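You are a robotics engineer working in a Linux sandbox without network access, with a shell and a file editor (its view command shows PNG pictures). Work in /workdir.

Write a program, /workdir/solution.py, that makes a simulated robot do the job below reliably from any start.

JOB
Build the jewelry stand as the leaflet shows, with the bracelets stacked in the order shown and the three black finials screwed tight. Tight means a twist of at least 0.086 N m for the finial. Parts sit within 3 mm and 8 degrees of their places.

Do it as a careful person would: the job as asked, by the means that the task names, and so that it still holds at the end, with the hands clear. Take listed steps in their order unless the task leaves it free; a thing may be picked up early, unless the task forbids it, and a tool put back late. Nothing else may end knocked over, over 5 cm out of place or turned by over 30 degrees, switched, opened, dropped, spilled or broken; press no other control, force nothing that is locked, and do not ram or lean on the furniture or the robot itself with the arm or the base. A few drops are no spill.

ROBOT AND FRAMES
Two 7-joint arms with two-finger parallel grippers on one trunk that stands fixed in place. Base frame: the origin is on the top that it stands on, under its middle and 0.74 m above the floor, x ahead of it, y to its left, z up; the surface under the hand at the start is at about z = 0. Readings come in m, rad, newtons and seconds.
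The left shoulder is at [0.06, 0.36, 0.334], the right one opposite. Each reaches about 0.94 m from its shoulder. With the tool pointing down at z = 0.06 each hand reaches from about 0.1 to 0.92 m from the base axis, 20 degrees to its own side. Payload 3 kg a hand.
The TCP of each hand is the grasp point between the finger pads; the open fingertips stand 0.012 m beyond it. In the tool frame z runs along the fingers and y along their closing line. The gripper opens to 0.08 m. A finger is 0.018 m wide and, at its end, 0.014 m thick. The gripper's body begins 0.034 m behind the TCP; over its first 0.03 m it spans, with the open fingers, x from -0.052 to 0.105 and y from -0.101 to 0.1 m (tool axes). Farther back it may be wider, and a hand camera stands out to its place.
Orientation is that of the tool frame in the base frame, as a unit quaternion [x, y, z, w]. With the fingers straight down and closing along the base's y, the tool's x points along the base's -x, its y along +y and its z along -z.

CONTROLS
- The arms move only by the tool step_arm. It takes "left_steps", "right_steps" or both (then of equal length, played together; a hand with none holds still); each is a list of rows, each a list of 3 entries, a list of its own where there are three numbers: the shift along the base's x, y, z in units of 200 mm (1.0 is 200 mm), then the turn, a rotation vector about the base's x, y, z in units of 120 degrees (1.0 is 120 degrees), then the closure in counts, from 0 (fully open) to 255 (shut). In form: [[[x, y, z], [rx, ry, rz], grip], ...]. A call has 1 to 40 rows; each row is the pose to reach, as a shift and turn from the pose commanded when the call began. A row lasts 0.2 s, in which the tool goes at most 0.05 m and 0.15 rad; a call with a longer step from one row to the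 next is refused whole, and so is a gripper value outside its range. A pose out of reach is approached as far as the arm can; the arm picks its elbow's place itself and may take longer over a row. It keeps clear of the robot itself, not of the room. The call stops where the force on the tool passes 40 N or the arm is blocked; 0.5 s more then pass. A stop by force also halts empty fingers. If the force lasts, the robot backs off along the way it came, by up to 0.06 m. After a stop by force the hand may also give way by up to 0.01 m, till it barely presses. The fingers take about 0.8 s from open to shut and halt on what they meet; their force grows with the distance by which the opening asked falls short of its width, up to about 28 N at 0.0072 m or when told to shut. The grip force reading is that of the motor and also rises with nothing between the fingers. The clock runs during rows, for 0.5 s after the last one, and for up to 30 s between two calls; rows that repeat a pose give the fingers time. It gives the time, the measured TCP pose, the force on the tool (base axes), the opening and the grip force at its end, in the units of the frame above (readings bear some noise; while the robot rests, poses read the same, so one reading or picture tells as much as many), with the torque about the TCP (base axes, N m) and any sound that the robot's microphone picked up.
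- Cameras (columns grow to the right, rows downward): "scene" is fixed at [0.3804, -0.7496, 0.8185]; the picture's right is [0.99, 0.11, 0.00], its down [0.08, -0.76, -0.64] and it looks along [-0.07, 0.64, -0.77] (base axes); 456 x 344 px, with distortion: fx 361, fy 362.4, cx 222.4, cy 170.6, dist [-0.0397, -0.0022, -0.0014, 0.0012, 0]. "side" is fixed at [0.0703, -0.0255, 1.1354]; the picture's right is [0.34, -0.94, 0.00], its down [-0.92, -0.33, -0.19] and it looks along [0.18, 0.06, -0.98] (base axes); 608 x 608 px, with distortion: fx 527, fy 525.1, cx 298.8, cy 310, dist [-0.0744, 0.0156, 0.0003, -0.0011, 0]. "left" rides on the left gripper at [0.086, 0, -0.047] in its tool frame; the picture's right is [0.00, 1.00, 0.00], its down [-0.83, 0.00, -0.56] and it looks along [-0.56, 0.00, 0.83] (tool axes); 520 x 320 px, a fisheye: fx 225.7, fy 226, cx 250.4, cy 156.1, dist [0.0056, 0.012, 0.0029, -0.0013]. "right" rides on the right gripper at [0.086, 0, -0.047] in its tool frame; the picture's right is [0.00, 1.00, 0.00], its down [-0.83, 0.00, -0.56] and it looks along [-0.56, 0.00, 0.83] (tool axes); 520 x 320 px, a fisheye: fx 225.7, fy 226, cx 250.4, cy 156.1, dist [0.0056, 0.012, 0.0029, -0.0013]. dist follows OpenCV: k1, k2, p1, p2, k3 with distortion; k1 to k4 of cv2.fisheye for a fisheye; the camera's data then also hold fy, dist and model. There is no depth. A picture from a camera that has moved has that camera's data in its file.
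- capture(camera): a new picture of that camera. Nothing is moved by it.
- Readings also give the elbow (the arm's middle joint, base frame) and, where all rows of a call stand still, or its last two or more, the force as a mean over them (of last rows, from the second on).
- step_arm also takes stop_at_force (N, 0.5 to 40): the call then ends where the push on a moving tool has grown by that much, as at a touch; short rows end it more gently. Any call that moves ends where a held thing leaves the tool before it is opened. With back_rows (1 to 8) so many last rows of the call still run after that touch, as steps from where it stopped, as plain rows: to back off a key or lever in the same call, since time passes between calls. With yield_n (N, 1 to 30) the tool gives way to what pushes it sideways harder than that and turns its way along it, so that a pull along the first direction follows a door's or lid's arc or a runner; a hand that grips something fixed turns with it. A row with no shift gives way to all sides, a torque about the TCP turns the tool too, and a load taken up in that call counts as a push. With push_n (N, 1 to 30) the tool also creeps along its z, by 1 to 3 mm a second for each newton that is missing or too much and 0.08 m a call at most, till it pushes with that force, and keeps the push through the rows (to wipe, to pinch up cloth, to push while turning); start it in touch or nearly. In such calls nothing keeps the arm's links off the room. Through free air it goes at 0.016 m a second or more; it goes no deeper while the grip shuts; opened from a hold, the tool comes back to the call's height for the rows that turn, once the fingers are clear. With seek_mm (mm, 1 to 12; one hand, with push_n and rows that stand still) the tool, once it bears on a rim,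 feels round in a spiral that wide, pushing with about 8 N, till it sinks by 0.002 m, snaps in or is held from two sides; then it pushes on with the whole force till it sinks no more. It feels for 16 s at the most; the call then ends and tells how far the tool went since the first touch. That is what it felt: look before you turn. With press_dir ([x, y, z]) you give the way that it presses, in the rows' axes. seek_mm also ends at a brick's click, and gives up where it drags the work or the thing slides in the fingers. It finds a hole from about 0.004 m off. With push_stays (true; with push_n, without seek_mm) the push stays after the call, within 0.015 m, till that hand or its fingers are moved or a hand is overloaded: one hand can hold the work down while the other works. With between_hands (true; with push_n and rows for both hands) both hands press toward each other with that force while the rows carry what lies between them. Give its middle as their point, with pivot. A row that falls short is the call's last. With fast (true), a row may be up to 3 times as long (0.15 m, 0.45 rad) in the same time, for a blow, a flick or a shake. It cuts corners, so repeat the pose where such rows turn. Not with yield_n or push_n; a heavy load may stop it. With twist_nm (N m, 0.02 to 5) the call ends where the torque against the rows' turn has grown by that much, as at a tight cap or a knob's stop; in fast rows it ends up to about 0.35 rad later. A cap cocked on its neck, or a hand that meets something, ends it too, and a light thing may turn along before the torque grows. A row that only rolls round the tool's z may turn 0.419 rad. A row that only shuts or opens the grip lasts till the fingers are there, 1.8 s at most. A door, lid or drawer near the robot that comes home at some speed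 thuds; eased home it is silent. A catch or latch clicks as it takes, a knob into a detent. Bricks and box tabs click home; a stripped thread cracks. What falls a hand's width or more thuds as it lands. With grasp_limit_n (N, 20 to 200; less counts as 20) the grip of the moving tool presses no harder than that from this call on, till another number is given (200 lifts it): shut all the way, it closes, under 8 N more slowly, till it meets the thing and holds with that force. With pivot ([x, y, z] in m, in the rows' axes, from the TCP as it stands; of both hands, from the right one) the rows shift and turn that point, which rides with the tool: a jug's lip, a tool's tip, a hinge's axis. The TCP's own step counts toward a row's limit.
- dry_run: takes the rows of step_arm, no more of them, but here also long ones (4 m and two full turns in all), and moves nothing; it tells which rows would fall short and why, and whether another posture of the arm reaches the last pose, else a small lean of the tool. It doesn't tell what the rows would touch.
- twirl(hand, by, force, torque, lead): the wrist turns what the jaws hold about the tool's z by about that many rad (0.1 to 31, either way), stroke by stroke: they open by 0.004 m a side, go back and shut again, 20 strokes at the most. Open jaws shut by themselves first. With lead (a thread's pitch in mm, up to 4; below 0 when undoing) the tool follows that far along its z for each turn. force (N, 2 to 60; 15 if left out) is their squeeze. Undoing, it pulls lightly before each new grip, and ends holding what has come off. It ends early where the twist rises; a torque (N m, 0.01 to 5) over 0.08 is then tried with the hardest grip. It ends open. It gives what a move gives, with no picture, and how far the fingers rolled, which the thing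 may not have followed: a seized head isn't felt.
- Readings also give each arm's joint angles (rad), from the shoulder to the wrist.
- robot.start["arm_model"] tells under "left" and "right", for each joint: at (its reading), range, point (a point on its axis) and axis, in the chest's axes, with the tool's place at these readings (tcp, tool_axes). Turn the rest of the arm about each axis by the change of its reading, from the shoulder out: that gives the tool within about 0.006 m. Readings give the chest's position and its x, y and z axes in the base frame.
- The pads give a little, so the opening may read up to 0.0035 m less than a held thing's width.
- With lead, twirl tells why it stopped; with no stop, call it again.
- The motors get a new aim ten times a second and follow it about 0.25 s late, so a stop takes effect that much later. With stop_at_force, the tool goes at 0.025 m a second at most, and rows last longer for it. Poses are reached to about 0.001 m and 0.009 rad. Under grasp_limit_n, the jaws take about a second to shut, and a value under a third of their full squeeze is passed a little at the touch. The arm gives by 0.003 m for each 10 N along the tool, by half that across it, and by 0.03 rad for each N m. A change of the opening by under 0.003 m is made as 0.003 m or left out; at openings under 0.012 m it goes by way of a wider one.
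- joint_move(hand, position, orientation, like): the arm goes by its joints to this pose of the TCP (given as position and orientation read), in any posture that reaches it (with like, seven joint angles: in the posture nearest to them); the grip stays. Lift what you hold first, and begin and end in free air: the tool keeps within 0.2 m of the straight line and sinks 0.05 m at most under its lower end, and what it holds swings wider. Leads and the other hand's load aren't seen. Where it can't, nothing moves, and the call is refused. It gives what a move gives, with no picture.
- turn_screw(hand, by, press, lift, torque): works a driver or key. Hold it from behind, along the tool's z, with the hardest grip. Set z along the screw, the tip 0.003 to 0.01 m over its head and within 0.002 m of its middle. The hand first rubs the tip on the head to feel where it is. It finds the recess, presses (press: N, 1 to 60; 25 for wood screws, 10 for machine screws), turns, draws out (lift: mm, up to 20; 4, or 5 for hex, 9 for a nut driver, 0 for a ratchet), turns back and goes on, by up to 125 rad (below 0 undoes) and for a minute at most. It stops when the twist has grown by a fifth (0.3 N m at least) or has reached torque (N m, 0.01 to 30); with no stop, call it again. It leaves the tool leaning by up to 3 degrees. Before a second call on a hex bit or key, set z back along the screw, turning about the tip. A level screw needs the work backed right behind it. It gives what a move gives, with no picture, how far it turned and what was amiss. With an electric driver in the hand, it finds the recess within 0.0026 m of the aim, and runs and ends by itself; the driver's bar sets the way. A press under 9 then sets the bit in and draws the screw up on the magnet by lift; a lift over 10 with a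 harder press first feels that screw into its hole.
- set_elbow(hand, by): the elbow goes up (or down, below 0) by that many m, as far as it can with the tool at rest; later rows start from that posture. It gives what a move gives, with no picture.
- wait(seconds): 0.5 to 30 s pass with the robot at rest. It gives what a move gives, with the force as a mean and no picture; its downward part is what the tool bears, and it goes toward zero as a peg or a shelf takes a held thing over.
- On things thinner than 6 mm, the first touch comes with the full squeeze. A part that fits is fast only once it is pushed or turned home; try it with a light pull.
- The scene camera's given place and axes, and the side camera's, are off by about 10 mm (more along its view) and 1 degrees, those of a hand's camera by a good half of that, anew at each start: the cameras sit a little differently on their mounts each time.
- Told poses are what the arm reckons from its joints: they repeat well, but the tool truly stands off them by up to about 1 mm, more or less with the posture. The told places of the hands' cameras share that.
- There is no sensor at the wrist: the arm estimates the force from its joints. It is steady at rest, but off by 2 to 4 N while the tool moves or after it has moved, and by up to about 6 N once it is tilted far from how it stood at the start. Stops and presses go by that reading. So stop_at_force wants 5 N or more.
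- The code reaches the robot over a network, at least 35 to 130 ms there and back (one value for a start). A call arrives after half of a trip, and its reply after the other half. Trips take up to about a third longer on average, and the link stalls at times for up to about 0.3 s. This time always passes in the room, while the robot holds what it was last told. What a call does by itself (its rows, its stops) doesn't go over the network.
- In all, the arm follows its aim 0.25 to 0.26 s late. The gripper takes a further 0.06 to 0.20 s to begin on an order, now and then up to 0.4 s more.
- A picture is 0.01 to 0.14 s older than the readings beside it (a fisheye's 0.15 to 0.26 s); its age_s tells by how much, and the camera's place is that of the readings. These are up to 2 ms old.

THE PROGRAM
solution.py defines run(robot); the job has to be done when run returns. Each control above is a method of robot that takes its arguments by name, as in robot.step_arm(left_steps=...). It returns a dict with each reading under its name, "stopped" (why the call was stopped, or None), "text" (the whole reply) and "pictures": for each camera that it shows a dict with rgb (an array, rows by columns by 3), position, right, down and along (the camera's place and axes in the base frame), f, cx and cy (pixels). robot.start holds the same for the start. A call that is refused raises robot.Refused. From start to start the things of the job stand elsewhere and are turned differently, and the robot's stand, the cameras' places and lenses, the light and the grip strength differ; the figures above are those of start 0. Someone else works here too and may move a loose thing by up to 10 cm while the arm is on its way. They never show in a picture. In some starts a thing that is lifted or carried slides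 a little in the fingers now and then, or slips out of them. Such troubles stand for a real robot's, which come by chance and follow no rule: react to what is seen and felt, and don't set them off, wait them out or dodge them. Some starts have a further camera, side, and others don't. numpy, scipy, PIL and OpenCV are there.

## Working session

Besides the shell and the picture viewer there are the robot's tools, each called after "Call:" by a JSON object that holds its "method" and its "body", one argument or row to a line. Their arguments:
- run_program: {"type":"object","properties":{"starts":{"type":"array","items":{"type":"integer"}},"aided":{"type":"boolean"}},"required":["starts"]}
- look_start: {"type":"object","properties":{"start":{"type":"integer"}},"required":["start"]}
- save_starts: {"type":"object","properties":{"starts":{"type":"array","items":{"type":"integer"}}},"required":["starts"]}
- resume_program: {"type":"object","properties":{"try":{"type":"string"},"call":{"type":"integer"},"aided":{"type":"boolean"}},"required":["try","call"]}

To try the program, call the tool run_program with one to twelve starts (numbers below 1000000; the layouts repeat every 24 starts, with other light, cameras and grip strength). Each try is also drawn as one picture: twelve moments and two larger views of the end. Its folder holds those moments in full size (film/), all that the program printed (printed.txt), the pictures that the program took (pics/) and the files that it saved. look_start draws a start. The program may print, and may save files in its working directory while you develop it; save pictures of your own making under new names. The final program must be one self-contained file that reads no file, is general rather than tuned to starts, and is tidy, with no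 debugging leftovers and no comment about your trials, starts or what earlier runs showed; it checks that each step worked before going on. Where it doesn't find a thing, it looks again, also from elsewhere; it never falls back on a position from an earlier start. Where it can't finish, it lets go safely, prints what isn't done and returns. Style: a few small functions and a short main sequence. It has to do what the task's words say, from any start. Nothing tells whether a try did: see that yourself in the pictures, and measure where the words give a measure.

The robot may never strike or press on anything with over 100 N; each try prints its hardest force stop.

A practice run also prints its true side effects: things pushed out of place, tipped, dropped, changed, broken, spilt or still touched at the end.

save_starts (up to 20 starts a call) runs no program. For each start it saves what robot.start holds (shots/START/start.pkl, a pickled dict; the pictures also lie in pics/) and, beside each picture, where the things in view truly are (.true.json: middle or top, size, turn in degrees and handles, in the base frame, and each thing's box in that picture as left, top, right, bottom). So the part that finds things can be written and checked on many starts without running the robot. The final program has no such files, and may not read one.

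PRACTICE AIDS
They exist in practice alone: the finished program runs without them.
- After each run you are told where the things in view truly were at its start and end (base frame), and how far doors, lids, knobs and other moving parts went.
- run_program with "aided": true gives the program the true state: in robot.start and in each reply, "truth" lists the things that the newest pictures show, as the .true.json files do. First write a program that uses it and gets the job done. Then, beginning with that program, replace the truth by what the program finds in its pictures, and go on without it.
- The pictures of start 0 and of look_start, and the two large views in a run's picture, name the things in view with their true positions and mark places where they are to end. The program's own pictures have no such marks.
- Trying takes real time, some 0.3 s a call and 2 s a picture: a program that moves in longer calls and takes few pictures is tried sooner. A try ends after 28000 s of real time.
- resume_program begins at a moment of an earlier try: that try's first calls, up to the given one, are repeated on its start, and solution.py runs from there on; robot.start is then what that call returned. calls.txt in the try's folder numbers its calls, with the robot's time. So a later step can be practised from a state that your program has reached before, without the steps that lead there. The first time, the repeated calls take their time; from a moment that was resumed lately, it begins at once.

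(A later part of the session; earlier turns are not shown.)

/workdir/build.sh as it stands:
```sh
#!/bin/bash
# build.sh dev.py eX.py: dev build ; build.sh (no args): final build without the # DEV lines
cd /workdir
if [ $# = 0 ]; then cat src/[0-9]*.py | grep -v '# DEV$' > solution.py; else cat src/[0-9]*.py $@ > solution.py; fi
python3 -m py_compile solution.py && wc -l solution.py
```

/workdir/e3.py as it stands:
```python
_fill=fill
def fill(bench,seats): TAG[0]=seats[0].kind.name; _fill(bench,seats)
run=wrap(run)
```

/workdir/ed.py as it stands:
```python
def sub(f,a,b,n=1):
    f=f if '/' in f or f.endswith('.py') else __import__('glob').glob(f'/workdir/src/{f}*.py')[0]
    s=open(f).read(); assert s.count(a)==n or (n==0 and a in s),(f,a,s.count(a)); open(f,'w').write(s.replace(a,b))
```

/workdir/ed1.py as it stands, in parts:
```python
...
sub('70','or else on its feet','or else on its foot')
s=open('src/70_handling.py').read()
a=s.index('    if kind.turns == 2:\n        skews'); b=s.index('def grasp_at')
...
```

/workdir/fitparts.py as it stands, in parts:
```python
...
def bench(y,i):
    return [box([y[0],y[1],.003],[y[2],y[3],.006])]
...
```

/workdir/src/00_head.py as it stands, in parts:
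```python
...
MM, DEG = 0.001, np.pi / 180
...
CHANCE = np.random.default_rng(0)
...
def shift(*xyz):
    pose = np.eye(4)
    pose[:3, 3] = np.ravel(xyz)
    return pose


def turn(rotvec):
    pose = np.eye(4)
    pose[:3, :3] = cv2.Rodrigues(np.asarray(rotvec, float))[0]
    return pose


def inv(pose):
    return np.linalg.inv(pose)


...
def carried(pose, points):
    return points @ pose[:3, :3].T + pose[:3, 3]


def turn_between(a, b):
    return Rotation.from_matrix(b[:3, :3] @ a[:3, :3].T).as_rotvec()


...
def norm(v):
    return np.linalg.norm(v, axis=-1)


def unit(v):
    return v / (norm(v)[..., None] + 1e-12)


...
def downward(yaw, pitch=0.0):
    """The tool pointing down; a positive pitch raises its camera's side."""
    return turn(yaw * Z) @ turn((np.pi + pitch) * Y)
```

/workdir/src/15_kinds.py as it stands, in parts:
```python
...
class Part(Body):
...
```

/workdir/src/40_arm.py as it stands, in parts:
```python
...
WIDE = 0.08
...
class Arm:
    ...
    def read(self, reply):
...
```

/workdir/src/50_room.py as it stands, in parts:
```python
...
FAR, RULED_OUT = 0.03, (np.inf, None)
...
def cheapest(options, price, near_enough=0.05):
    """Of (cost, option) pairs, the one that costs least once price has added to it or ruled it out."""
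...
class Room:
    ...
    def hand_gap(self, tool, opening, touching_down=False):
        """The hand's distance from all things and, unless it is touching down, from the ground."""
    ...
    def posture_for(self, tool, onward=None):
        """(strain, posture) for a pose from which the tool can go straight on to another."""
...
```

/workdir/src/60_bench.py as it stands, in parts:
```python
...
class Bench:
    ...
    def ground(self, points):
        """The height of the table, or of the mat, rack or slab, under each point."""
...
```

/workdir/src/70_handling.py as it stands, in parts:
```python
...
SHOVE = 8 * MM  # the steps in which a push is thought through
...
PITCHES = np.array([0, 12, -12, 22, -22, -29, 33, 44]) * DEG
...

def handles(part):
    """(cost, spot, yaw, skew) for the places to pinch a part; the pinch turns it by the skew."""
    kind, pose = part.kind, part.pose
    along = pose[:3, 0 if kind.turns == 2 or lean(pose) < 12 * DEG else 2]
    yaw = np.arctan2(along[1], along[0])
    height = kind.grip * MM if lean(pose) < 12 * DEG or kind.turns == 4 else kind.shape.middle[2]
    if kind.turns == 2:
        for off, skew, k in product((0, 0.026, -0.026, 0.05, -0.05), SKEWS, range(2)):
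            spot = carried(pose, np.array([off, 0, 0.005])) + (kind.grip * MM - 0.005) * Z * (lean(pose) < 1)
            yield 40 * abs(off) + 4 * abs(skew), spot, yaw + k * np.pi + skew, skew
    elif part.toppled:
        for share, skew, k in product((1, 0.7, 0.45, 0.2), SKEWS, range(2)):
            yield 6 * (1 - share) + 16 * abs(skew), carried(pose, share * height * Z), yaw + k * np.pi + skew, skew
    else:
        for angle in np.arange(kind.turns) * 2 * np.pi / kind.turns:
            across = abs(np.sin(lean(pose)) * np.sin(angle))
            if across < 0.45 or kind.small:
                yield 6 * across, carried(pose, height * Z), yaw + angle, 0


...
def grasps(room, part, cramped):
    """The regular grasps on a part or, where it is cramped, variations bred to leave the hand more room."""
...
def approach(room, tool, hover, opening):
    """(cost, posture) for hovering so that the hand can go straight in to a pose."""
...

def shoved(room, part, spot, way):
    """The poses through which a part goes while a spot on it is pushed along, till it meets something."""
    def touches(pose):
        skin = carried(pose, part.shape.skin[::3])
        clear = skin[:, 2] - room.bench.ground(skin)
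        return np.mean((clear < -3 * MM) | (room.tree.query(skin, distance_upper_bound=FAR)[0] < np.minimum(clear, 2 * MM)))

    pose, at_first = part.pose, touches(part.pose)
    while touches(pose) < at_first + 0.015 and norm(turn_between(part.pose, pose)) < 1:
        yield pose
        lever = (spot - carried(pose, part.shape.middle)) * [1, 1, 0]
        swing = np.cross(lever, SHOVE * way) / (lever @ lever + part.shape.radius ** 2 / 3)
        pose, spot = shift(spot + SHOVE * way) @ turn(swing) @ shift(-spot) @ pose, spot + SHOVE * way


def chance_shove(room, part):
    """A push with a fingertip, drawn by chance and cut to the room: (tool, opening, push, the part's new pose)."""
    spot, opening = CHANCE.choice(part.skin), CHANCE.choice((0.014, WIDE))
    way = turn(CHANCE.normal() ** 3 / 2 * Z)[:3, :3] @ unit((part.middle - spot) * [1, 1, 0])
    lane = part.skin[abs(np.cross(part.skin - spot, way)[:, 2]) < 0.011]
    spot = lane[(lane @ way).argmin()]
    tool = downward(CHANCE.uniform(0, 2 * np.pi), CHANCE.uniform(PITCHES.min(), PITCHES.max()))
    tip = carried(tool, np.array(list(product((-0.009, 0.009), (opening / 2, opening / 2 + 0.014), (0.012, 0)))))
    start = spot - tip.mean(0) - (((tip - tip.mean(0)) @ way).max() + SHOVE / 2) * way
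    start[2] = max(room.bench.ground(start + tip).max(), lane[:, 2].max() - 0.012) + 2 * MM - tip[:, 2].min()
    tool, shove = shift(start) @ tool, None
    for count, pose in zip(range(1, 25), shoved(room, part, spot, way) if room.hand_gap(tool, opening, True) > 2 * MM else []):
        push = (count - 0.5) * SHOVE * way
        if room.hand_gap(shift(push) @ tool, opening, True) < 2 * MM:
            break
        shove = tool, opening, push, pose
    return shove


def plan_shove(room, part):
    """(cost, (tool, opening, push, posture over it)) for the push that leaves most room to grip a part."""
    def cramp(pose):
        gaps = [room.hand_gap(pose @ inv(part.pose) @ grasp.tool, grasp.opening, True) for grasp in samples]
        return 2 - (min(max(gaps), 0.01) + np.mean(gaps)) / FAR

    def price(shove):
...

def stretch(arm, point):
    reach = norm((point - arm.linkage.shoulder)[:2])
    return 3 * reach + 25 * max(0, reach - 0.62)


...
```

```bash
cd /workdir && cat src/60_bench.py src/80_fit.py
```

```text
# ------------------------------------------------------------------ finding things

LEVEL = [0.003, 0.003, 0.003]  # doubt in height, roll and pitch of what lies flat


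class Bench:
    """The two arms and all that is known to stand round them."""

    def __init__(self, robot):
        self.arms = [Arm(robot, "left"), Arm(robot, "right")]
        self.mat = self.base = None
        self.leaflets, self.loose, self.fitted = [], [], []
        self.letdowns = []  # spots where a part seemed to lie but could not be had
        self.whim = 0  # chance in the choice of views and grasps, so that a second try differs from the first

    def other(self, arm):
        return self.arms[arm is self.arms[0]]

    def parking(self, arm):
        """The posture in which an arm waits: high over its end of the mat, its shoulder clear of the posts."""
        aside = np.clip(arm.linkage.mirror * self.mat.middle[1] - 0.11, -0.3, 0) / 0.35
        sockets = carried(self.base.pose, np.array([(*at, 0) for at in SOCKETS.values()]) * MM)
        aside += (0.25 - aside) * ramp(norm((sockets - arm.linkage.shoulder)[:, :2]).min(), 0.28, 0.23)
        return np.array([aside, -0.8, 0, 2.3, 0, 1.5, 0])

    def fixtures(self):
        return [Body(FEET, np.eye(4)), Body(RACKS, self.mat.pose), Body(WALLS, self.mat.pose)] + self.leaflets

    def bodies(self):
        return self.fixtures() + [self.base] + self.loose + self.fitted

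    def besides(self, *bodies):
        return [body for body in self.bodies() if body not in bodies]

    def forget(self, *parts):
        self.loose = [part for part in self.loose if part not in parts]
        self.letdowns += [part.middle for part in parts]

    def upright(self, part):
        """The pose in which a part would stand flat where it is."""
        pose = shift(*part.middle[:2], 0) @ turn(heading(part.pose) * Z)
        return shift(self.ground(carried(pose, part.shape.skin)).max() * Z) @ pose

    def on_base(self, part):
        return (abs(carried(inv(self.base.pose), part.skin)) < SLAB.skin.max(0))[:, :2].all(1).any()

    def level_under(self, body, margin):
        return np.ptp(self.ground(body.skin + margin * unit((body.skin - body.middle) * [1, 1, 0]))) == 0

    def ground(self, points):
        """The height of the table, or of the mat, rack or slab, under each point."""
        height = 0
        for pose, shape in ((self.mat.pose, MAT), (self.mat.pose, RACKS), (self.base.pose, SLAB)):
            spots = carried(inv(pose), points)[..., :2]
            for low, high in (solid.bounds for solid in shape.solids):
                height = np.maximum(height, (high[2] + pose[2, 3]) * ((spots > low[:2]) & (spots < high[:2])).all(-1))
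        return height


def persist(bench, step, *arguments):
    """Take a step, and where it gives trouble take it again a little differently."""
    for bench.whim in (0, 0.7, 1.4):
        try:
            return step(bench, *arguments)
        except Trouble as trouble:
            print(f"Trying again: {trouble}.")
    return step(bench, *arguments)


def attempt(bench, step, *arguments):
    """Persist with a step on which no other depends, and say so if it does not work out."""
    try:
        persist(bench, step, *arguments)
    except Trouble as trouble:
        print(f"Not done: {trouble}.")


def make_way(bench, arm):
    other = bench.other(arm)
    if abs(other.joints - bench.parking(other)).max() > 0.15:
        Room(bench, other).travel(bench.parking(other))


def look_at(bench, arm, point, distance, yaw, pitch, baseline=0.0, body=None):
    """Take a view of a point from about that side, or two views a baseline apart."""
    room, others = Room(bench, arm), bench.besides(body)

    def ends(tool):
        return [tool @ shift(0, side * baseline, 0) for side in (-0.5, 0.5)]

    def price(tool):
        if min(room.hand_gap(end, WIDE) for end in (tool, *ends(tool))) < 0.018:
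            return RULED_OUT
        hidden = sum(other.hides(place(end @ arm.mount), body.skin[::9]).mean()
                     for other, end in product(others, ends(tool))) if body else 0
        strain, posture = room.posture_for(*ends(tool))
        return (strain + 5 * hidden, posture) if posture is not None and room.gap(posture) > 0.01 else RULED_OUT

    options = []
    for turned, tipped, farther in product(np.arange(-6, 6) * 0.52, np.arange(-3, 4) * 0.2, (0, 0.05, 0.11)):
        tool = downward(yaw + turned, pitch + tipped)
        options.append((abs(turned) + 2 * abs(tipped) + 25 * farther + bench.whim * CHANCE.random(),
                        shift(point - carried(tool @ arm.mount, (distance + farther) * Z)) @ tool))
    room.travel(cheapest(options, price)[1])
    if arm.closure and not arm.load:
        arm.grip(WIDE)
    views = [arm.look()]
    if baseline:
        arm.slide(arm.tool @ shift(0, baseline, 0), 0.04)
        arm.hover = arm.tool
        views.append(arm.look())
    return views


def find_mat(bench, views):
    score, pose = footprint_matches(floor_map(views, "mat", 0.006, []), MAT, np.eye(4), np.arange(-5, 6) * 0.07, 1)[0]
    if score < 0.25:
        raise Trouble("the mat is not in view")
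    bench.mat = Body(MAT, pose)
    refine(bench.mat, views, [30, 30, *LEVEL, 5], (12, 8, 5, 3), ())


def find_base(bench, views):
    floor = floor_map(views, "marble", 0.024, bench.fixtures())
    score, pose = footprint_matches(floor, SLAB, np.eye(4), np.arange(36) * 5 * DEG, 1)[0]
    if score < 0.3:
        raise Trouble("the base is not in view")
    slab = Body(SLAB, shift(0, 0, MAT_TOP * MM) @ pose)
    refine(slab, views, [30, 30, *LEVEL, 5], (10, 6, 4), ())
    return fit_base(views, slab.pose)


def fit_base(views, pose):
    """The base that fits a slab at this pose, whichever way round it stands."""
    ways = [Body(BASE, pose @ turn(angle * Z)) for angle in (0, np.pi)]
    return max(ways, key=lambda base: refine(base, views, [5, 5, 1, 1, 1, 2]))


def follow_base(bench, views):
    """Find out whether the base has been moved, and with it all that it carries."""
    def fit(base):
        return refine(base, views, [3, 3, *LEVEL, 1], (), (4, 3, 2, 1.5))

    old, found = bench.base.pose, find_base(bench, views).pose
    stayed, moved = Body(BASE, old), Body(BASE, nudged(old, step_between(old, found) * [1, 1, 0, 0, 0, 1]))
    gain = fit(moved) - fit(stayed)
    print("  base gain %.2f" % gain, step_between(old, moved.pose) / UNITS)  # DEV
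    if gain > 0.1:
        for body in [bench.base, *bench.fitted]:
            body.pose = moved.pose @ inv(old) @ body.pose


def find_leaflet(bench, views):
    def sheet(along):
        return Body(LEAFLET, bench.mat.pose @ shift(0.165, along, 0))

    strip = np.linspace([0.01, 0, 0.02], [0.08, 0, 0.14], 12)
    spots = np.arange(-0.55, 0.55, 0.01)
    white = [coloured(carried(sheet(along).pose, strip), "marble", views) - 0.3 for along in spots]
    leaflet = sheet(spots[np.convolve(white, np.ones(43), "same").argmax()])
    fit = refine(leaflet, views, [20, 30, 2, 0.01, 1, 5], (16, 10, 6, 4), ())
    print("leaflet %.2f" % fit, step_between(bench.mat.pose, leaflet.pose) / ([MM] * 3 + [DEG] * 3))  # DEV
    if fit < 0.1:
        raise Trouble("the leaflet is not in view")
    return leaflet


def find_standing_posts(bench, views):
    """Tell which post stands in which slot of the holder, by where the brass ends."""
    def fit(post):
        under, over = (coloured(carried(post.pose, 2 * post.shape.middle + np.outer(heights, MM * Z)), "brass", views)
                       for heights in (range(-45, -10, 3), range(8, 30, 3)))
        return under - over

    posts = [[Part(KINDS[f"{size} post"], bench.mat.pose @ shift(np.r_[slot, MAT_TOP] * MM)) for slot in HOLDER_SLOTS]
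             for size in POST_LENGTHS]
    fits = np.array([[fit(post) for post in row] for row in posts])
    return [posts[i][j] for i, j in zip(*linear_sum_assignment(-fits)) if fits[i, j] > 0.3]


def hunt(bench, part, views):
    """The pose near its present one in which a tall part, standing, leaning or lying, best covers its colour."""
    def rated(tries):
        tilts = tries[:, 3].clip(0, part.kind.topple * DEG)
        poses = np.tile(np.eye(4), (len(tries), 1, 1))
        poses[:, :3, :3], poses[:, :2, 3] = spins(Z, tries[:, 2]) @ spins(Y, tilts), tries[:, :2]
        skin, inside, outside = (probes * (1 + by * MM / probes.max(0)) @ poses[:, :3, :3].transpose(0, 2, 1)
                                 + place(poses)[:, None] for by in (0, -2, 7))
        poses[:, 2, 3] = (bench.ground(skin) - skin[..., 2]).max(1)
        inside, outside = (agreement(points + poses[:, 2:3, 3:] * Z, part.shape.colour, views, bench.besides(part))
                           for points in (inside, outside))
        scores = (inside ** 2).mean(1) - 0.7 * (outside ** 2).mean(1) - 0.03 * (tilts == tries[:, 3])
        return tries[np.argsort(-scores)], poses[scores.argmax()]

    probes = CHANCE.choice(part.shape.skin, 60) - part.shape.middle
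    spots = CHANCE.normal(CHANCE.choice(part.skin, 20000), 0.02 + 0.3 * part.shape.radius)
    spots = spots[spots[:, 2] > bench.ground(spots)]
    spots = spots[np.argsort(-agreement(spots[None], part.shape.colour, views, bench.besides(part))[0])[:150]]
    tries, pose = rated(np.c_[CHANCE.choice(spots[:, :2], 1200), CHANCE.uniform([0, -0.4], [2 * np.pi, 3], (1200, 2))])
    for count in (40, 20, 10, 5, 3):
        spread = np.multiply([0.008, 0.008, 0.4, 0.3], np.sqrt(count / 40))
        tries, pose = rated(np.r_[tries[:count], CHANCE.normal(CHANCE.choice(tries[:count], 300), spread)])
    return pose @ shift(-part.shape.middle)


def sightings(bench, views, kind, tilt):
    """(score, part) for the places where a part of this kind may rest on the table at this tilt."""
    others, rest = bench.bodies(), turn(tilt * DEG * Y)
    height = np.interp(np.ptp(carried(rest, kind.shape.skin)[:, 2]), [0, 0.034, 0.08, 0.13], [0.003, 0.02, 0.02, 0.07])
    floor = floor_map(views, kind.shape.colour, height + 0.02 * (bench.ground(FLOOR_POINTS) > 0.02), others)
    floor *= (abs(FLOOR - bench.mat.middle[:2] + [0.04, 0]) < [0.33, 0.6]).all(-1) & (FLOOR[..., 0] > 0.07)
    yaws = np.arange(48 if tilt else 24 if kind.turns == 2 else 1) * 7.5 * DEG
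    for score, pose in footprint_matches(floor, kind.shape, rest, yaws, kind.count + 2):
        part = Part(kind, shift(0, 0, bench.ground(carried(pose, kind.shape.middle))) @ pose)
        score *= refine(part, views, [5, 5, 4, 3, 3, 5], (5, 3, 2), (), others)
        doubts = (sum(norm(spot - part.middle) < 0.02 for spot in bench.letdowns)
                  + sum(norm(other.skin - part.middle).min() < 0.014 for other in bench.loose + bench.fitted))
        if score > 0.05:
            yield score * 0.4 ** doubts * refine(part, views, [3] * 6, (), (2, 1.5, 1), others), part


def find_loose(bench, views, kind):
    """The parts of a kind that stand or lie on the table, the surest first."""
    found, seen = [], [pair for tilt in {0, kind.topple} for pair in sightings(bench, views, kind, tilt)]
    print("  seen", kind.name, *("%.2f %s %.0f;" % (s, (p.middle / MM).round(), lean(p.pose) / DEG) for s, p in seen))  # DEV
    for _, part in sorted(seen, key=lambda pair: -pair[0]):
        if all(norm(part.middle - other.middle) > 0.9 * kind.width * MM for other in found):
            found.append(part)
    return found


def first_look(bench):
    """Find the mat and the base from high up. Till the posts and the leaflet are found, give them ample room."""
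    aside = 0.05 * bench.whim * CHANCE.choice((-1, 1))
    for arm in bench.arms:
        arm.slide(shift(-0.02, 0, 0.38 - arm.tool[2, 3]) @ arm.tool, 0.04)
        arm.slide(shift(0.37, arm.tool[1, 3] + aside, 0.36 + 0.04 * bench.whim) @ downward(0, 34 * DEG), 0.04)
    views = [arm.look() for arm in bench.arms]
    find_mat(bench, views)
    bench.base = find_base(bench, views)
    bench.loose = [Part(KINDS["tall post"], bench.mat.pose @ shift(np.r_[slot, 20] * MM)) for slot in HOLDER_SLOTS]
    bench.leaflets = [Body(LEAFLET, bench.mat.pose @ shift(0.15, along, 0)) for along in (-0.2, 0.2)]


def calibrate(bench, arm):
    """Find how the camera truly sits on the hand, from views of the base from several sides."""
    make_way(bench, arm)
    sides = (0.3, 0, 34), (0.24, -50, 5), (0.22, 45, 20), (0.26, 110, 0), (0.26, 190, 25)
    views = [look_at(bench, arm, bench.base.middle, distance, arm.linkage.mirror * yaw * DEG, pitch * DEG)[0]
             for distance, yaw, pitch in sides]
    slab, mount = Body(SLAB, bench.base.pose), arm.mount
    refine(slab, views, [20, 20, 2, 2, 2, 5], (16, 10, 6, 4), (), mount=True)
    bench.base = fit_base(views, slab.pose)
    fit = refine(bench.base, views, [20, 20, 5, 3, 3, 5], (), (4, 3, 2, 2, 1.5), mount=True)
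    print("calibrated", arm.name, fit, place(arm.mount) * 1000, bench.base.middle * 1000, lean(bench.base.pose) / DEG)  # DEV
    if fit < 0.4:
        arm.mount = mount
        bench.base = find_base(bench, views[-1:])
        raise Trouble(f"the {arm.name} camera's views of the base do not agree")
    return views


def look_around(bench):
    """Views of the whole table, and of the holder from its side."""
    views = []
    for arm in bench.arms[::-1]:
        make_way(bench, arm)
        for along in (0.1, 0.4):
            views += look_at(bench, arm, bench.mat.middle - [0.06, arm.linkage.mirror * along, 0], 0.33, 0, 30 * DEG)
    for yaw in (-0.3, 0.3):
        views += look_at(bench, arm, carried(bench.mat.pose, np.r_[HOLDER_SLOTS[1], 110] * MM), 0.3, yaw, 0)
    return views


def take_stock(bench, views):
    """Forget the loose parts that are gone from their spots, and find all that are missing."""
    def missing(kind):
        return kind.count - sum(part.kind is kind for part in bench.fitted + bench.loose)

    def stays(part):
        if part.fallen:
            part.pose, part.fallen = bench.upright(part), False
            return evidence(part, views, [3, 3, *LEVEL, 3], (3, 2, 1.5), bench.besides(part)) > 0.15
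        held = any(arm.load is part for arm in bench.arms)
        return held or coloured(part.skin, part.shape.colour, views, bench.besides(part)) > 0.25

    print("  stock", *("%s %.2f" % (p.kind.name[:4], coloured(p.skin, p.shape.colour, views, bench.besides(p))) for p in bench.loose))  # DEV
    bench.loose = list(filter(stays, bench.loose))
    bench.loose += [post for post in find_standing_posts(bench, views) if missing(post.kind)]
    for kind in filter(missing, KINDS.values()):
        bench.loose += find_loose(bench, views, kind)[:missing(kind)]


def survey(bench, views):
    views = views + look_around(bench)
    refine(bench.mat, views, [10, 10, *LEVEL, 2], (6, 4, 3), (), bench.bodies())
    bench.leaflets, bench.loose = [find_leaflet(bench, views)], []
    take_stock(bench, views)


def get_bearings(bench):
    persist(bench, first_look)
    views = [view for arm in bench.arms for view in persist(bench, calibrate, arm)]
    refine(bench.mat, views, [10, 10, *LEVEL, 2], (8, 6, 4), (), bench.bodies())
    persist(bench, survey, views)


def rests(part):
    """The poses in which a part may have come to rest about where it seems to be."""
    now = shift(-place(part.pose)) @ part.pose
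    if part.kind.turns == 4:
        turns = [now @ turn(k * np.pi / 8 * Z) for k in range(4)] if lean(now) < 0.3 else [now, now @ turn(np.pi * Y)]
    else:
        angles = (30, 90, 170) if part.kind.small else [part.kind.topple or 25]
        axes = (X, -X) if part.shape is BAR else spins(Z, np.arange(8) * np.pi / 4)[..., 0]
        tilts = [0 * X] + [angle * DEG * axis for angle, axis in product(angles, axes)]
        turns = [turn(heading(now) * Z) @ turn(tilt) for tilt in tilts]
    return [shift(part.middle) @ rest @ shift(-part.shape.middle) for rest in turns]


def settle(bench, part, views):
    """Fit a part closely, trying each way in which it may rest. Gives the share of its edges found."""
    fits, others, guesses = [], bench.besides(part), rests(part)
    if lean(part.pose) < 0.3 and bench.ground(place(part.pose)) > part.pose[2, 3] + 0.01 and part.kind.turns == 4:
        return refine(part, views, [3, 3, 1, 0.5, 0.5, 3], (), (4, 3, 2, 1.5), others)  # a post in the holder
    if part.kind.topple:
        hunted = Part(part.kind, hunt(bench, part, views))
        guesses += rests(hunted) if part.kind.turns == 4 else [hunted.pose]
    for body in (Body(part.shape, guess) for guess in guesses):
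        refine(body, views, [10, 10, 6, 2, 2, 6], (12, 7), (), others)
        fit = refine(body, views, [5, 5, 5, 12, 12, 8], (4, 3), (2, 2, 1.5), others)
        afloat = np.percentile(body.skin[:, 2] - bench.ground(body.skin), 2)
        unlikely = 30 * max(0, -afloat - 2 * MM) + 0.1 * ramp(afloat, 3 * MM, 8 * MM) + 0.02 * lean(body.pose)
        fits.append((fit - unlikely, body.pose))
    fit, part.pose = max(fits, key=lambda f: f[0])
    flat = Body(part.shape, bench.upright(part))
    print("  settle v%d fit %.2f lean %.1f off flat %.1f" % (views[0].index, fit, lean(part.pose) / DEG, norm(flat.skin - part.skin).max() / MM), part.middle / MM)  # DEV
    if norm(flat.skin - part.skin).max() < (8 if bench.level_under(flat, 2 * MM) else 2.5) * MM:
        height = flat.pose[2, 3]
        refine(flat, views, [3, 3, 1, *LEVEL[1:], 3], (), (3, 2, 1.5), others)
        part.pose = shift((height - flat.pose[2, 3]) * Z) @ flat.pose
    return fit


def look_closely(bench, arm, part):
    """Views of a part from one side and, where it is hard to make out or has given trouble, from another."""
    away = part.middle - arm.linkage.shoulder
    yaw, distance = np.arctan2(away[1], away[0]), 0.12 + 0.7 * part.shape.radius + part.shape.middle[2]
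    views = look_at(bench, arm, part.middle, distance, yaw, 0, 0.1, part)
    if part.kind.small or bench.whim or part in bench.fitted:
        yaw = heading(arm.tool) + np.pi - 1.3 * np.sign(yaw)
        views += look_at(bench, arm, part.middle, distance, yaw, 0.2, 0.1, part)
    return views


def inspect(bench, arm, part):
    if settle(bench, part, look_closely(bench, arm, part)) < 0.35:
        bench.forget(part)
        raise Trouble(f"the {part.kind.name} is not where it was")


# ------------------------------------------------------------------ the leaflet

@dataclass
class Seat:
    """Where a kind of part belongs, as a spot (mm) on the body that carries it."""
    kind: Kind
    carrier: Body
    spot: tuple
    short: float = 0  # how far over its place the part is let go

    @property
    def home(self):
        return self.carrier.pose @ shift(np.multiply(self.spot, MM))

    @property
    def pose(self):
        return self.home @ shift((self.short + self.kind.thread) * MM * Z)


def leaflet(bench):
    """The leaflet's steps in their order, each as the seats that it fills."""
    def fitted(name):
        return next(part for part in bench.fitted if part.kind.name == name)

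    yield [*(Seat(KINDS["cone"], bench.base, (*peg, MARBLE_TOP)) for peg in CONE_PEGS),
           Seat(KINDS["column"], bench.base, (*COLUMN_PEG, MARBLE_TOP)),
           Seat(KINDS["cup"], bench.base, (*RECESS, MARBLE_TOP - 6))]
    for level, colour in enumerate(BRACELET_ORDER):
        spot = (*COLUMN_PEG, MARBLE_TOP + 16 * level)
        yield [Seat(KINDS[f"{colour} bracelet"], bench.base, spot, short=max(0, 22 - 16 * level))]
    for size, socket in SOCKETS.items():
        yield [Seat(KINDS[f"{size} post"], bench.base, (*socket, MARBLE_TOP))]
    for (name, depth), size in product((("bar", 19), ("finial", 9)), sorted(POST_LENGTHS, key=POST_LENGTHS.get)):
        yield [Seat(KINDS[name], fitted(f"{size} post"), (0, 0, POST_LENGTHS[size] - depth))]
```

```bash
cd /workdir && cat src/15_kinds.py src/40_arm.py src/50_room.py t13.py
```

```text
@dataclass(eq=False)
class Kind:
    """A sort of part. Heights are in mm over its foot."""
    name: str
    shape: Shape
    count: int
    width: float  # between the pads
    grip: float  # height at which it is held
    entry: float  # height over its seat at which it first meets it
    snug: float  # height over its seat from which on it must be in line with it
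    turns: int = ROUND  # the ways round in which it fits its seat
    small: bool = False  # its pose in the fingers does not show well, so it has to be taken standing flat
    thread: float = 0  # how far it is screwed down
    topple: float = 0  # by how many degrees it can fall over, if it is taller than wide
    proof: float = 0.11  # the evidence by which it counts as seen in its place

    @property
    def steady(self):
        """The lean from which it comes back on its foot."""
        return min(0.6, 0.65 * self.width * MM / self.shape.middle[2])


KINDS = {kind.name: kind for kind in [
    Kind("column", COLUMN, 1, 54, 46, 17, 17, topple=90, proof=0.2),
    Kind("cone", CONE, 2, 28, 25.5, 10, 10, topple=103, proof=0.23),
    Kind("cup", CUP, 1, 54, 21.5, 6, 6, proof=0.2),
    *(Kind(f"{colour} bracelet", BRACELETS[colour], 1, 76.8, 21, 72, 16) for colour in BRACELET_ORDER),
    *(Kind(f"{size} post", POSTS[size], 1, 12, length - 30, 22, 22, 4, topple=90)
      for size, length in POST_LENGTHS.items()),
    Kind("bar", BAR, 3, 18, 13.5, 19, 10, 2, small=True),
    Kind("finial", FINIAL, 3, 23.8, 19.5, 9, 9, small=True, thread=4.8)]}


class Part(Body):
    def __init__(self, kind, pose):
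        super().__init__(kind.shape, pose)
        self.kind, self.moves, self.fallen, self.seat = kind, 0, False, None

    @property
    def rolled(self):
        """Whether this is a bar that lies on its side or back."""
        return self.shape is BAR and lean(self.pose) > 1.1

    @property
    def toppled(self):
        return self.kind.topple and lean(self.pose) > self.kind.steady


# ------------------------------------------------------------------ one arm

WIDE = 0.08
# The hand as boxes in the tool's frame (mm): low and high x, y and z.
HAND_BOXES = [(-24, 24, -103, 103, -45, -33.5), (-33, 33, -105, 105, -104, -42), (-54, -30, -19, 19, -84, -42.5),
              (30, 85, -12, 12, -99, -62), (76, 106, -20, 20, -75, -47), (85, 116, -20, 20, -87, -59),
              (-45, 45, -45, 45, -160, -96), (-72, -20, -72, 72, -155, -118), (-8, 8, -97, 97, -125, -104)]
FINGER_BOXES = [(-9, 9, 0, 14, -8, 12), (-10.5, 10.5, 0, 21, -20, -5), (-11, 11, 0, 27, -36, -18)]
# The links as balls: the joint that they ride on, their middle and their radius (mm).
LINK_BALLS = [(1, 0, 60, 0, 75), (1, 0, -60, 0, 75), (1, 0, 0, 110, 75), (1, 0, 0, 210, 70),
              (3, 0, 50, 0, 72), (3, 0, -50, 0, 72), (3, -82, 0, 100, 70), (3, -82, 0, 190, 75), (3, -82, 0, 280, 90),
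              (4, 0, 55, 0, 62), (4, 0, -55, 0, 62), (6, 0, 0, -35, 58), (6, 0, 0, 40, 55)]
HAND_BALLS = [(6, 0, y, 140, 55) for y in (-70, 0, 70)] + [(6, 90, 0, 140, 45), (6, 0, 0, 190, 60)]
BALLS = LINK_BALLS + HAND_BALLS


def hand_boxes(opening):
    """The hand's boxes as low and high corners."""
    hand, finger = (np.reshape(boxes, (-1, 3, 2)).transpose(0, 2, 1) * MM for boxes in (HAND_BOXES, FINGER_BOXES))
    finger = finger + opening / 2 * Y
    return np.sort(np.r_[hand, finger, finger * [1, -1, 1]], axis=1)


def hand_corners(opening):
    return hand_boxes(opening)[:, list(product((0, 1), repeat=3)), range(3)].reshape(-1, 3)


class Arm:
    """The controls and readings of one arm, and what it holds."""

    def __init__(self, robot, name):
        self.robot, self.name = robot, name
        self.linkage = Linkage(robot.start["arm_model"][name], robot.start["chest position"])
        self.closure, self.load, self.well_held = 0, None, False
        self.gripped = self.hold = None  # the load's pose in the hand, as it was gripped and as last seen
        self.read(robot.start)
        self.hover = self.tool
        eye = np.eye(4)
        eye[:3] = np.transpose([robot.start["pictures"][name][key] for key in ("right", "down", "along", "position")])
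        self.mount = inv(self.tool) @ eye

    def read(self, reply):
        self.tool = shift(reply[f"{self.name}_position"])
        self.tool[:3, :3] = Rotation.from_quat(reply[f"{self.name}_orientation"]).as_matrix()
        self.joints = np.array(reply[f"{self.name}_joint angles"])
        self.force = np.array(reply[f"{self.name}_ft_force"])
        self.opening = reply[f"{self.name}_gripper_width"]
        if self.load:
            self.load.pose = self.tool @ self.hold

    def call(self, control, **arguments):
        try:
            reply = getattr(self.robot, control)(**arguments)
        except self.robot.Refused as refusal:
            raise Refusal(f"{control} was refused: {refusal}")
        self.read(reply)
        if self.load and self.opening < 0.4 * self.load.kind.width * MM:
            lost, self.load = self.load, None
            lost.pose, lost.fallen = shift((MAT_TOP * MM - lost.skin[:, 2].min()) * Z) @ lost.pose, True
            raise Slip(f"the {lost.kind.name} slipped out of the fingers")
        return reply

    def steps(self, steps, openings=None, **options):
        rows = []
        for i, step in enumerate(steps):
            if openings:
                self.closure = int(np.clip(255 * (1 - openings[i] / WIDE), 0, 255))
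            rows.append([(step[:3] / 0.2).tolist(), (step[3:] / (120 * DEG)).tolist(), self.closure])
        return self.call("step_arm", **{f"{self.name}_steps": rows}, **options)

    def slide(self, tool, pace=0.02, **options):
        """Go straight to a pose, by so many metres a row."""
        step = step_between(self.tool, tool)
        count = min(40, int(max(norm(step[:3]) / pace, norm(step[3:]) / 0.12)) + 1)
        return self.steps([step * (i + 1) / count for i in range(count)], **options)

    def swing(self, posture):
        tool = self.linkage.frames(posture)[2][0]
        self.call("joint_move", hand=self.name, position=place(tool).tolist(), like=posture.tolist(),
                  orientation=Rotation.from_matrix(tool[:3, :3]).as_quat().tolist())

    def is_at(self, tool):
        return norm(place(tool - self.tool)) < 6 * MM and norm(turn_between(self.tool, tool)) < 2 * DEG

    def grip(self, opening):
        self.steps([np.zeros(6)], [opening])

    def look(self):
        self.call("wait", seconds=0.5)
        return View(self, self.robot.capture(camera=self.name)["pictures"][self.name], self.tool, self.opening)

    def balls(self, postures, table):
        """The middles of the balls in each posture, and their radii."""
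        axes, origins, _ = self.linkage.frames(postures)
        middles = [origins[joint] + axes[joint] @ np.multiply(middle, MM) for joint, *middle, _ in table]
        return np.stack(middles, axis=1), np.array(table)[:, 4] * MM


# ------------------------------------------------------------------ keeping clear

FAR, RULED_OUT = 0.03, (np.inf, None)
GUARDS = 0.021, 0.036  # how far the robot keeps a hand from the near and from the far side of its body


def cheapest(options, price, near_enough=0.05):
    """Of (cost, option) pairs, the one that costs least once price has added to it or ruled it out."""
    best = np.inf, None
    for cost, option in sorted(options, key=lambda pair: pair[0]):
        if cost > best[0] - near_enough:
            break
        extra, result = price(option)
        if cost + extra < best[0]:
            best = cost + extra, result
    return best


class Room:
    """The free space round one arm, and the ways through it."""

    def __init__(self, bench, arm, without=None, parked=False):
        self.bench, self.arm, self.refused = bench, arm, []
        standing = bench.besides(without, *(hand.load for hand in bench.arms))
        self.tree = cKDTree(np.concatenate([body.skin for body in standing]))
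        self.points = self.tree.data.T.copy()
        self.guards = np.zeros(self.tree.n)
        self.guards[:len(FEET.skin)] = np.where(abs(FEET.skin - arm.linkage.shoulder)[:, 1] < 0.5, *GUARDS)
        other = bench.other(arm)
        (self.middles,), self.radii = other.balls(bench.parking(other) if parked else other.joints, BALLS)

    def hand_gap(self, tool, opening, touching_down=False):
        """The hand's distance from all things and, unless it is touching down, from the ground."""
        boxes, corners = hand_boxes(opening), carried(tool, hand_corners(opening))
        height = (corners[:, 2] - self.bench.ground(corners)).min()
        if height < MM:
            return -FAR
        near = np.all([(row > low - FAR) & (row < high + FAR)
                       for row, low, high in zip(self.points, corners.min(0), corners.max(0))], axis=0)
        points = np.float32(tool[:3, :3].T @ (np.c_[self.points[:, near], self.middles.T] - tool[:3, 3:]))
        outside = (np.maximum(low - points, points - high) for low, high in np.float32(boxes[..., None]))
        apart = np.min([np.sqrt((by.clip(0) ** 2).sum(0)) + by.max(0).clip(max=0) for by in outside], axis=0)
        gap = (apart - np.r_[self.guards[near], self.radii]).min()
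        return min(gap, FAR, FAR if touching_down else height)

    def body_gap(self, body):
        return min(FAR, self.tree.query(body.skin, distance_upper_bound=FAR)[0].min())

    def link_gaps(self, postures):
        middles, radii = self.arm.balls(postures, BALLS)
        links, hand = slice(4, len(LINK_BALLS)), slice(len(LINK_BALLS), None)
        to_things = self.tree.query(middles[:, links], distance_upper_bound=0.1 + FAR)[0]
        to_things = np.minimum(to_things, middles[:, links, 2]) - radii[links]
        to_other = norm(middles[:, :, None] - self.middles) - self.radii - radii[:, None]
        to_itself = norm(middles[:, hand, None] - middles[:, None, :4]) - radii[:4] - radii[hand, None] + 0.02
        return np.min([to_things.min(1), to_other.min((1, 2)), to_itself.min((1, 2))], axis=0).clip(max=FAR)

    def gap(self, posture):
        """The least distance of the arm and its load from anything."""
        arm, tool = self.arm, self.arm.linkage.frames(posture)[2][0]
        gap = min(self.hand_gap(tool, arm.opening), self.link_gaps(posture)[0])
        if arm.load:
            load = Body(arm.load.shape, tool @ arm.hold)
            gap = min(gap, self.body_gap(load), load.skin[:, 2].min() - MAT_TOP * MM)
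        return gap

    def posture_for(self, tool, onward=None):
        """(strain, posture) for a pose from which the tool can go straight on to another."""
        linkage = self.arm.linkage
        postures = linkage.postures(tool)
        postures = postures[(linkage.slack(postures) > 0.04) & (twist(postures) < 1.2)]
        if len(postures):
            gaps = self.link_gaps(postures)
            strain = (postures[:, [2, 4]] ** 2).sum(1) + ramp(linkage.slack(postures), 0.3, 0) ** 2 + 1 - gaps / FAR
            for i in [i for i in np.argsort(strain) if gaps[i] > 10 * MM][:6:2]:
                passed = postures[[i]] if onward is None else linkage.followed(postures[i], onward, 3)
                if linkage.slack(passed).min() > 0.03 and self.link_gaps(passed).min() > 5 * MM:
                    return strain[i], postures[i]
        return RULED_OUT

    def passable(self, start, end, margin):
        """Whether the joints can turn evenly from one posture to another."""
        coarse = self.arm.linkage.frames(np.linspace(start, end, 9))[2]
        ends = place(coarse[[0, -1]])
        if (any(norm(np.r_[start, end] - leg) < 0.05 for leg in self.refused)
                or place(coarse)[:, 2].min() < ends[:, 2].min() - 0.03
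                or norm(place(coarse) - np.linspace(*ends, 9)).max() > 0.16):
            return False
        length = norm(np.diff(place(coarse), axis=0)).sum() + 0.12 * abs(np.diff(coarse[:, :3, :3], axis=0)).max(
            (1, 2)).sum()
        share, at_first = 0, min(margin, self.gap(start) - MM)
        while share < 1:
            gap = self.gap(start + share * (end - start))
            if gap < min(15 * MM, at_first + 0.1 * length * share, margin + 0.1 * length * (1 - share)):
                return False
            share += max(0.8 * gap, 4 * MM) / (length + 1e-6)
        return True

    def stops(self, posture):
        """Postures to pass through that hold the tool higher than this one does."""
        linkage = self.arm.linkage
        tool = linkage.frames(posture)[2][0]
        out = unit((place(tool) - linkage.shoulder) * [1, 1, 0])
        raised = [linkage.followed(posture, shift(up * Z + by * out) @ tool)[-1]
                  for up, by in product((0.06, 0.15, 0.27), (0, 0.07, 0.15, -0.12))]
        high = [np.array([side, back, 0, bend, 0, np.pi - bend - back, posture[6]])
                for side, (back, bend) in product((0, 0.6), ((-0.5, 2.3), (-0.3, 1.8)))]
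        return [q for q in raised + high if linkage.slack(q) > 0.03 and self.gap(q) > 15 * MM]

    def way_out(self, posture, margin):
        """Postures that lead by small steps from a tight spot up into free air, untwisting the arm."""
        linkage, stops = self.arm.linkage, [posture]
        for step in CHANCE.normal([0, 0, 0.03, 0, 0, 0], [0.03, 0.03, 0.02, 0.12, 0.12, 0.2], (150, 6)):
            tool = linkage.frames(stops[-1])[2][0]
            untwisted = stops[-1] * (1 - 0.3 * CHANCE.random() * np.isin(range(7), (2, 4)))
            onward = linkage.followed(untwisted, nudged(tool, step), 2)[-1]
            if (tool[2, 3] < 0.42 and linkage.slack(onward) > 0.04 and twist(onward) < max(1.2, twist(stops[-1]))
                    and self.gap(onward) > margin / 0.7 and self.passable(stops[-1], onward, margin)):
                stops.append(onward)
        return stops[1:]

    def chain(self, stops, margin):
        """The shortest clear chain of these postures from the second to the first, if there is one."""
        lengths, clear = norm(stops[:, None] - stops) + 0.3, set()
        while True:
            onward, chain = dijkstra(lengths, indices=0, return_predecessors=True)[1], [1]
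            if onward[1] < 0:
                return None
            while chain[-1]:
                a, b = chain[-1], onward[chain[-1]]
                if (a, b) not in clear and not self.passable(stops[a], stops[b], margin):
                    lengths[a, b] = lengths[b, a] = np.inf
                    break
                clear.add((a, b))
                chain.append(b)
            else:
                return stops[chain[1:]]

    def route(self, goal):
        start = self.arm.joints
        stops, margin = [goal, start], max(0, 0.7 * min(self.gap(start), self.gap(goal)) - MM)
        for more in (lambda _: [], self.stops, *[lambda posture: self.way_out(posture, margin)] * 5):
            stops += more(start) + more(goal)
            chain = self.chain(np.array(stops), margin)
            if chain is not None:
                return chain
        raise Trouble(f"the {self.arm.name} arm has no clear way")

    def go(self, posture):
        """Turn the joints evenly to a posture, or else lead the tool the same way. Tells whether either can be done."""
        arm, linkage, led = self.arm, self.arm.linkage, self.arm.joints[None]
        way = linkage.frames(np.linspace(arm.joints, posture, int(5 * abs(posture - arm.joints).max()) + 2))[2][1:]
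        try:
            arm.swing(posture)
        except Refusal:
            for tool in way:
                led = np.r_[led, linkage.followed(led[-1], tool, 2)[-1:]]
            print("  !! refused", arm.name, arm.joints, posture, led[-1])  # DEV
            gaps, astray = self.link_gaps(led), abs(led[-1] - posture)[3:].max() > 0.6
            if astray or linkage.slack(led[1:]).min() < 0 or gaps.min() < min(0, gaps[0]):
                return False
            for tool in way:
                if arm.slide(tool)["stopped"] or not arm.is_at(tool):
                    break
        finally:
            arm.hover = arm.tool
        if not arm.is_at(way[-1]):
            print("  !! short", step_between(arm.tool, way[-1]) / UNITS)  # DEV
            raise Trouble(f"the {arm.name} arm stopped on its way")
        return True

    def travel(self, goal):
        while goal is not None and len(self.refused) < 12:
            for posture in self.route(goal):
                if not self.go(posture):
                    self.refused.append(np.r_[self.arm.joints, posture])
                    break
            else:
                return
        raise Trouble(f"the {self.arm.name} arm cannot get there")


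# planning at logged failure states, with the part at its true pose
from fake import *
import io,contextlib
CASES={'76':('034_start76','cone',None),'78':('034_start78','tall post',((.453,.127,.006),90,90)),'2':('033_start2','tall post',None),'6':('033_start6','medium post',None),'5':('033_start5','bar',((.462,-.031,.015),120,0)),'12':('033_start12','bar',((.472,.002,.015),102,90)),'24':('026_start24','finial',None),'55':('032_start55','cone',None)}
def case(c):
    run,name,tp=CASES[c]; L=pickle.load(open(f'runs/{run}/views.pkl','rb')); k=KINDS[name]; i=len(L)-1
    if not tp:
        import re; m=max(re.findall(r'settle v(\d+) fit (\S+)',open(f'runs/{run}/printed.txt').read())[-2:],key=lambda m:float(m[1])); i=min(i,int(m[0])+4)
    r,b=state(run,i)
    seat=[s for st in islice(leaflet(b),{'cone':1,'tall post':5,'medium post':6}.get(name,99)) for s in st if s.kind is k and all(norm(place(p.pose-s.home))>.004 for p in b.fitted)][0]
    if tp: b.loose=[p for p in b.loose if p.kind is not k]; p=Part(k,shift(tp[0])@turn(tp[1]*DEG*Z)@turn(tp[2]*DEG*(X if name=='bar' else Y))@shift(-k.shape.middle)); b.loose.append(p)
    else: p=[p for p in b.loose if p.kind is k][-1]
    return r,b,p,seat
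if __name__=='__main__':
  for c in sys.argv[1:]:
    r,b,p,seat=case(c); print('==',c,p.kind.name,p.middle*1000,'lean %.0f'%(lean(p.pose)/DEG))
    for a in b.arms:
        room=Room(b,a,p,parked=True); t=time.time()
        for cr in (0,1):
            cost,pl=plan_take(room,p,seat,cr)
            if pl: g=pl[0]; print(a.name,'grasp cramped',cr,'cost %.1f pitch %.0f open %.0f h %.0f'%(cost,np.arcsin(g.tool[2,0])/DEG,g.opening/MM,inv(g.hold)[2,3]/MM),pl[2],'%.0f s'%(time.time()-t)); break
        else:
            t1=time.time(); cost,pl=plan_shove(room,p); print(a.name,'shove %.2f'%cost,pl and (place(pl[0])*1000,pl[1],pl[2]*1000),'%.0f+%.0f s'%(t1-t,time.time()-t1))
```

```bash
cd /workdir && cat ed.py && cat > /tmp/edit1.py <<'EOF'
from ed import sub
s=open('src/70_handling.py').read()
a=s.index('def shoved('); b=s.index('def stretch(')
new='''def shoved(room, part, spot, way):
    """The poses through which a part goes while a spot on it is pushed along, till it meets something."""
    def touches(pose):
        skin = carried(pose, part.shape.skin[::3])
        height, gap = skin[:, 2] - room.bench.ground(skin), room.tree.query(skin, distance_upper_bound=FAR)[0]
        return np.mean((height < -3 * MM) | (gap < np.minimum(height, 2 * MM)))

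    pose, at_first = part.pose, touches(part.pose)
    while touches(pose) < at_first + 0.015 and norm(turn_between(part.pose, pose)) < 1:
        yield pose
        lever = (spot - carried(pose, part.shape.middle)) * [1, 1, 0]
        swing = np.cross(lever, SHOVE * way) / (lever @ lever + part.shape.radius ** 2 / 3)
        pose, spot = shift(spot + SHOVE * way) @ turn(swing) @ shift(-spot) @ pose, spot + SHOVE * way


def chance_shove(room, part):
    """A push on a part that is drawn by chance and goes as far as there is room, if there is any."""
    spot, opening = CHANCE.choice(part.skin), CHANCE.choice((0.014, WIDE))
    way = turn(CHANCE.normal() ** 3 / 2 * Z)[:3, :3] @ unit((part.middle - spot) * [1, 1, 0])
    lane = part.skin[abs(np.cross(part.skin - spot, way)[:, 2]) < 0.011]
    spot = lane[(lane @ way).argmin()]
    tool = downward(CHANCE.uniform(0, 2 * np.pi), CHANCE.uniform(PITCHES.min(), PITCHES.max()))
    tip = carried(tool, np.array(list(product((-0.009, 0.009), (opening / 2, opening / 2 + 0.014), (0.012, 0)))))
    start = spot - tip.mean(0) - (((tip - tip.mean(0)) @ way).max() + SHOVE / 2) * way
    start[2] = max(room.bench.ground(start + tip).max(), lane[:, 2].max() - 0.012) + 2 * MM - tip[:, 2].min()
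    tool, shove = shift(start) @ tool, None
    if room.hand_gap(tool, opening, True) > 2 * MM:
        for push, pose in zip(np.outer(np.arange(0.5, 24), SHOVE * way), shoved(room, part, spot, way)):
            if room.hand_gap(shift(push) @ tool, opening, True) < 2 * MM:
                break
            shove = Shove(tool, opening, push, pose) if norm(push) > 2 * SHOVE else None
    return shove


def plan_shove(room, part):
    """(cost, (shove, posture over its start)) for the push that leaves most room to grip a part."""
    def cramp(pose):
        gaps = [room.hand_gap(pose @ inv(aloof.pose) @ grasp.tool, grasp.opening, True) for grasp in samples]
        return 2 - (min(max(gaps), 0.01) + np.mean(gaps)) / FAR + 0.05 * room.bench.whim * CHANCE.random()

    def price(shove):
        tool = shove.tool
        for back in (Z, -tool[:3, 2], *(unit(Z + side * tool[:3, 0]) for side in (0.4, -0.4, 0.8, -0.8))):
            posture = approach(room, tool, shift(0.055 * back) @ tool, shove.opening)[1]
            if posture is not None and room.posture_for(tool, shift(shove.push) @ tool)[1] is not None:
                return 0, (shove, posture)
        return RULED_OUT

    aloof = Part(part.kind, shift(2, 0, -part.skin[:, 2].min()) @ part.pose)
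    samples = CHANCE.choice([grasp for _, grasp in grasps(room, aloof, False) if abs(grasp.tool[2, 0]) < 0.4], 30)
    shoves = list(islice(filter(None, (chance_shove(room, part) for _ in range(6000))), 250))
    print("  shoves", len(shoves), "cramp now %.2f" % cramp(part.pose))  # DEV
    return cheapest([(cramp(shove.pose), shove) for shove in shoves], price, 0)


'''
open('src/70_handling.py','w').write(s[:a]+new+s[b:])
sub('70','''def handles(part):''','''@dataclass
class Shove:
    """A push with a fingertip: where it starts, its way, and the pose in which it leaves the part."""
    tool: np.ndarray
    opening: float
    push: np.ndarray
    pose: np.ndarray


def handles(part):''')
EOF
python /tmp/edit1.py 2>&1 || (cp /tmp/edit1.py ./_e.py && python _e.py; rm _e.py)
sed -i 's/pl and (place(pl\[0\])\*1000,pl\[1\],pl\[2\]\*1000)/pl and (place(pl[0].tool)*1000,pl[0].opening,pl[0].push*1000,step_between(p.pose,pl[0].pose)[5]\/DEG)/' t13.py
./build.sh dev.py e3.py; time python t13.py 78 2 6 2>&1 | tail -30
```

```text
def sub(f,a,b,n=1):
    f=f if '/' in f or f.endswith('.py') else __import__('glob').glob(f'/workdir/src/{f}*.py')[0]
    s=open(f).read(); assert s.count(a)==n or (n==0 and a in s),(f,a,s.count(a)); open(f,'w').write(s.replace(a,b))
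2033 solution.py
== 78 tall post [453. 127.   6.] lean 90
  shoves 45 cramp now 4.00
left shove 4.00 (array([432.7, 181.6,  21. ]), np.float64(0.08), array([  9.2, -51.2,   0. ]), np.float64(-2.6824466418847703)) 0+7 s
  shoves 41 cramp now 4.00
right shove 4.00 (array([415.3, 113.8,  22.4]), np.float64(0.08), array([17. , 10.5,  0. ]), np.float64(5.83962043900815)) 0+6 s
== 2 tall post [363.  210.9 112.4] lean 6
left grasp cramped 0 cost 0.3 pitch -0 open 28 h 180 True 0 s
right grasp cramped 0 cost 0.3 pitch -0 open 28 h 180 True 0 s
== 6 medium post [252.4 169.6  26.7] lean 91
left grasp cramped 1 cost 40.4 pitch 31 open 41 h 147 False 22 s
right grasp cramped 1 cost 40.9 pitch -1 open 70 h 135 False 25 s
real	1m3.946s
user	1m3.608s
sys	0m0.216s
```

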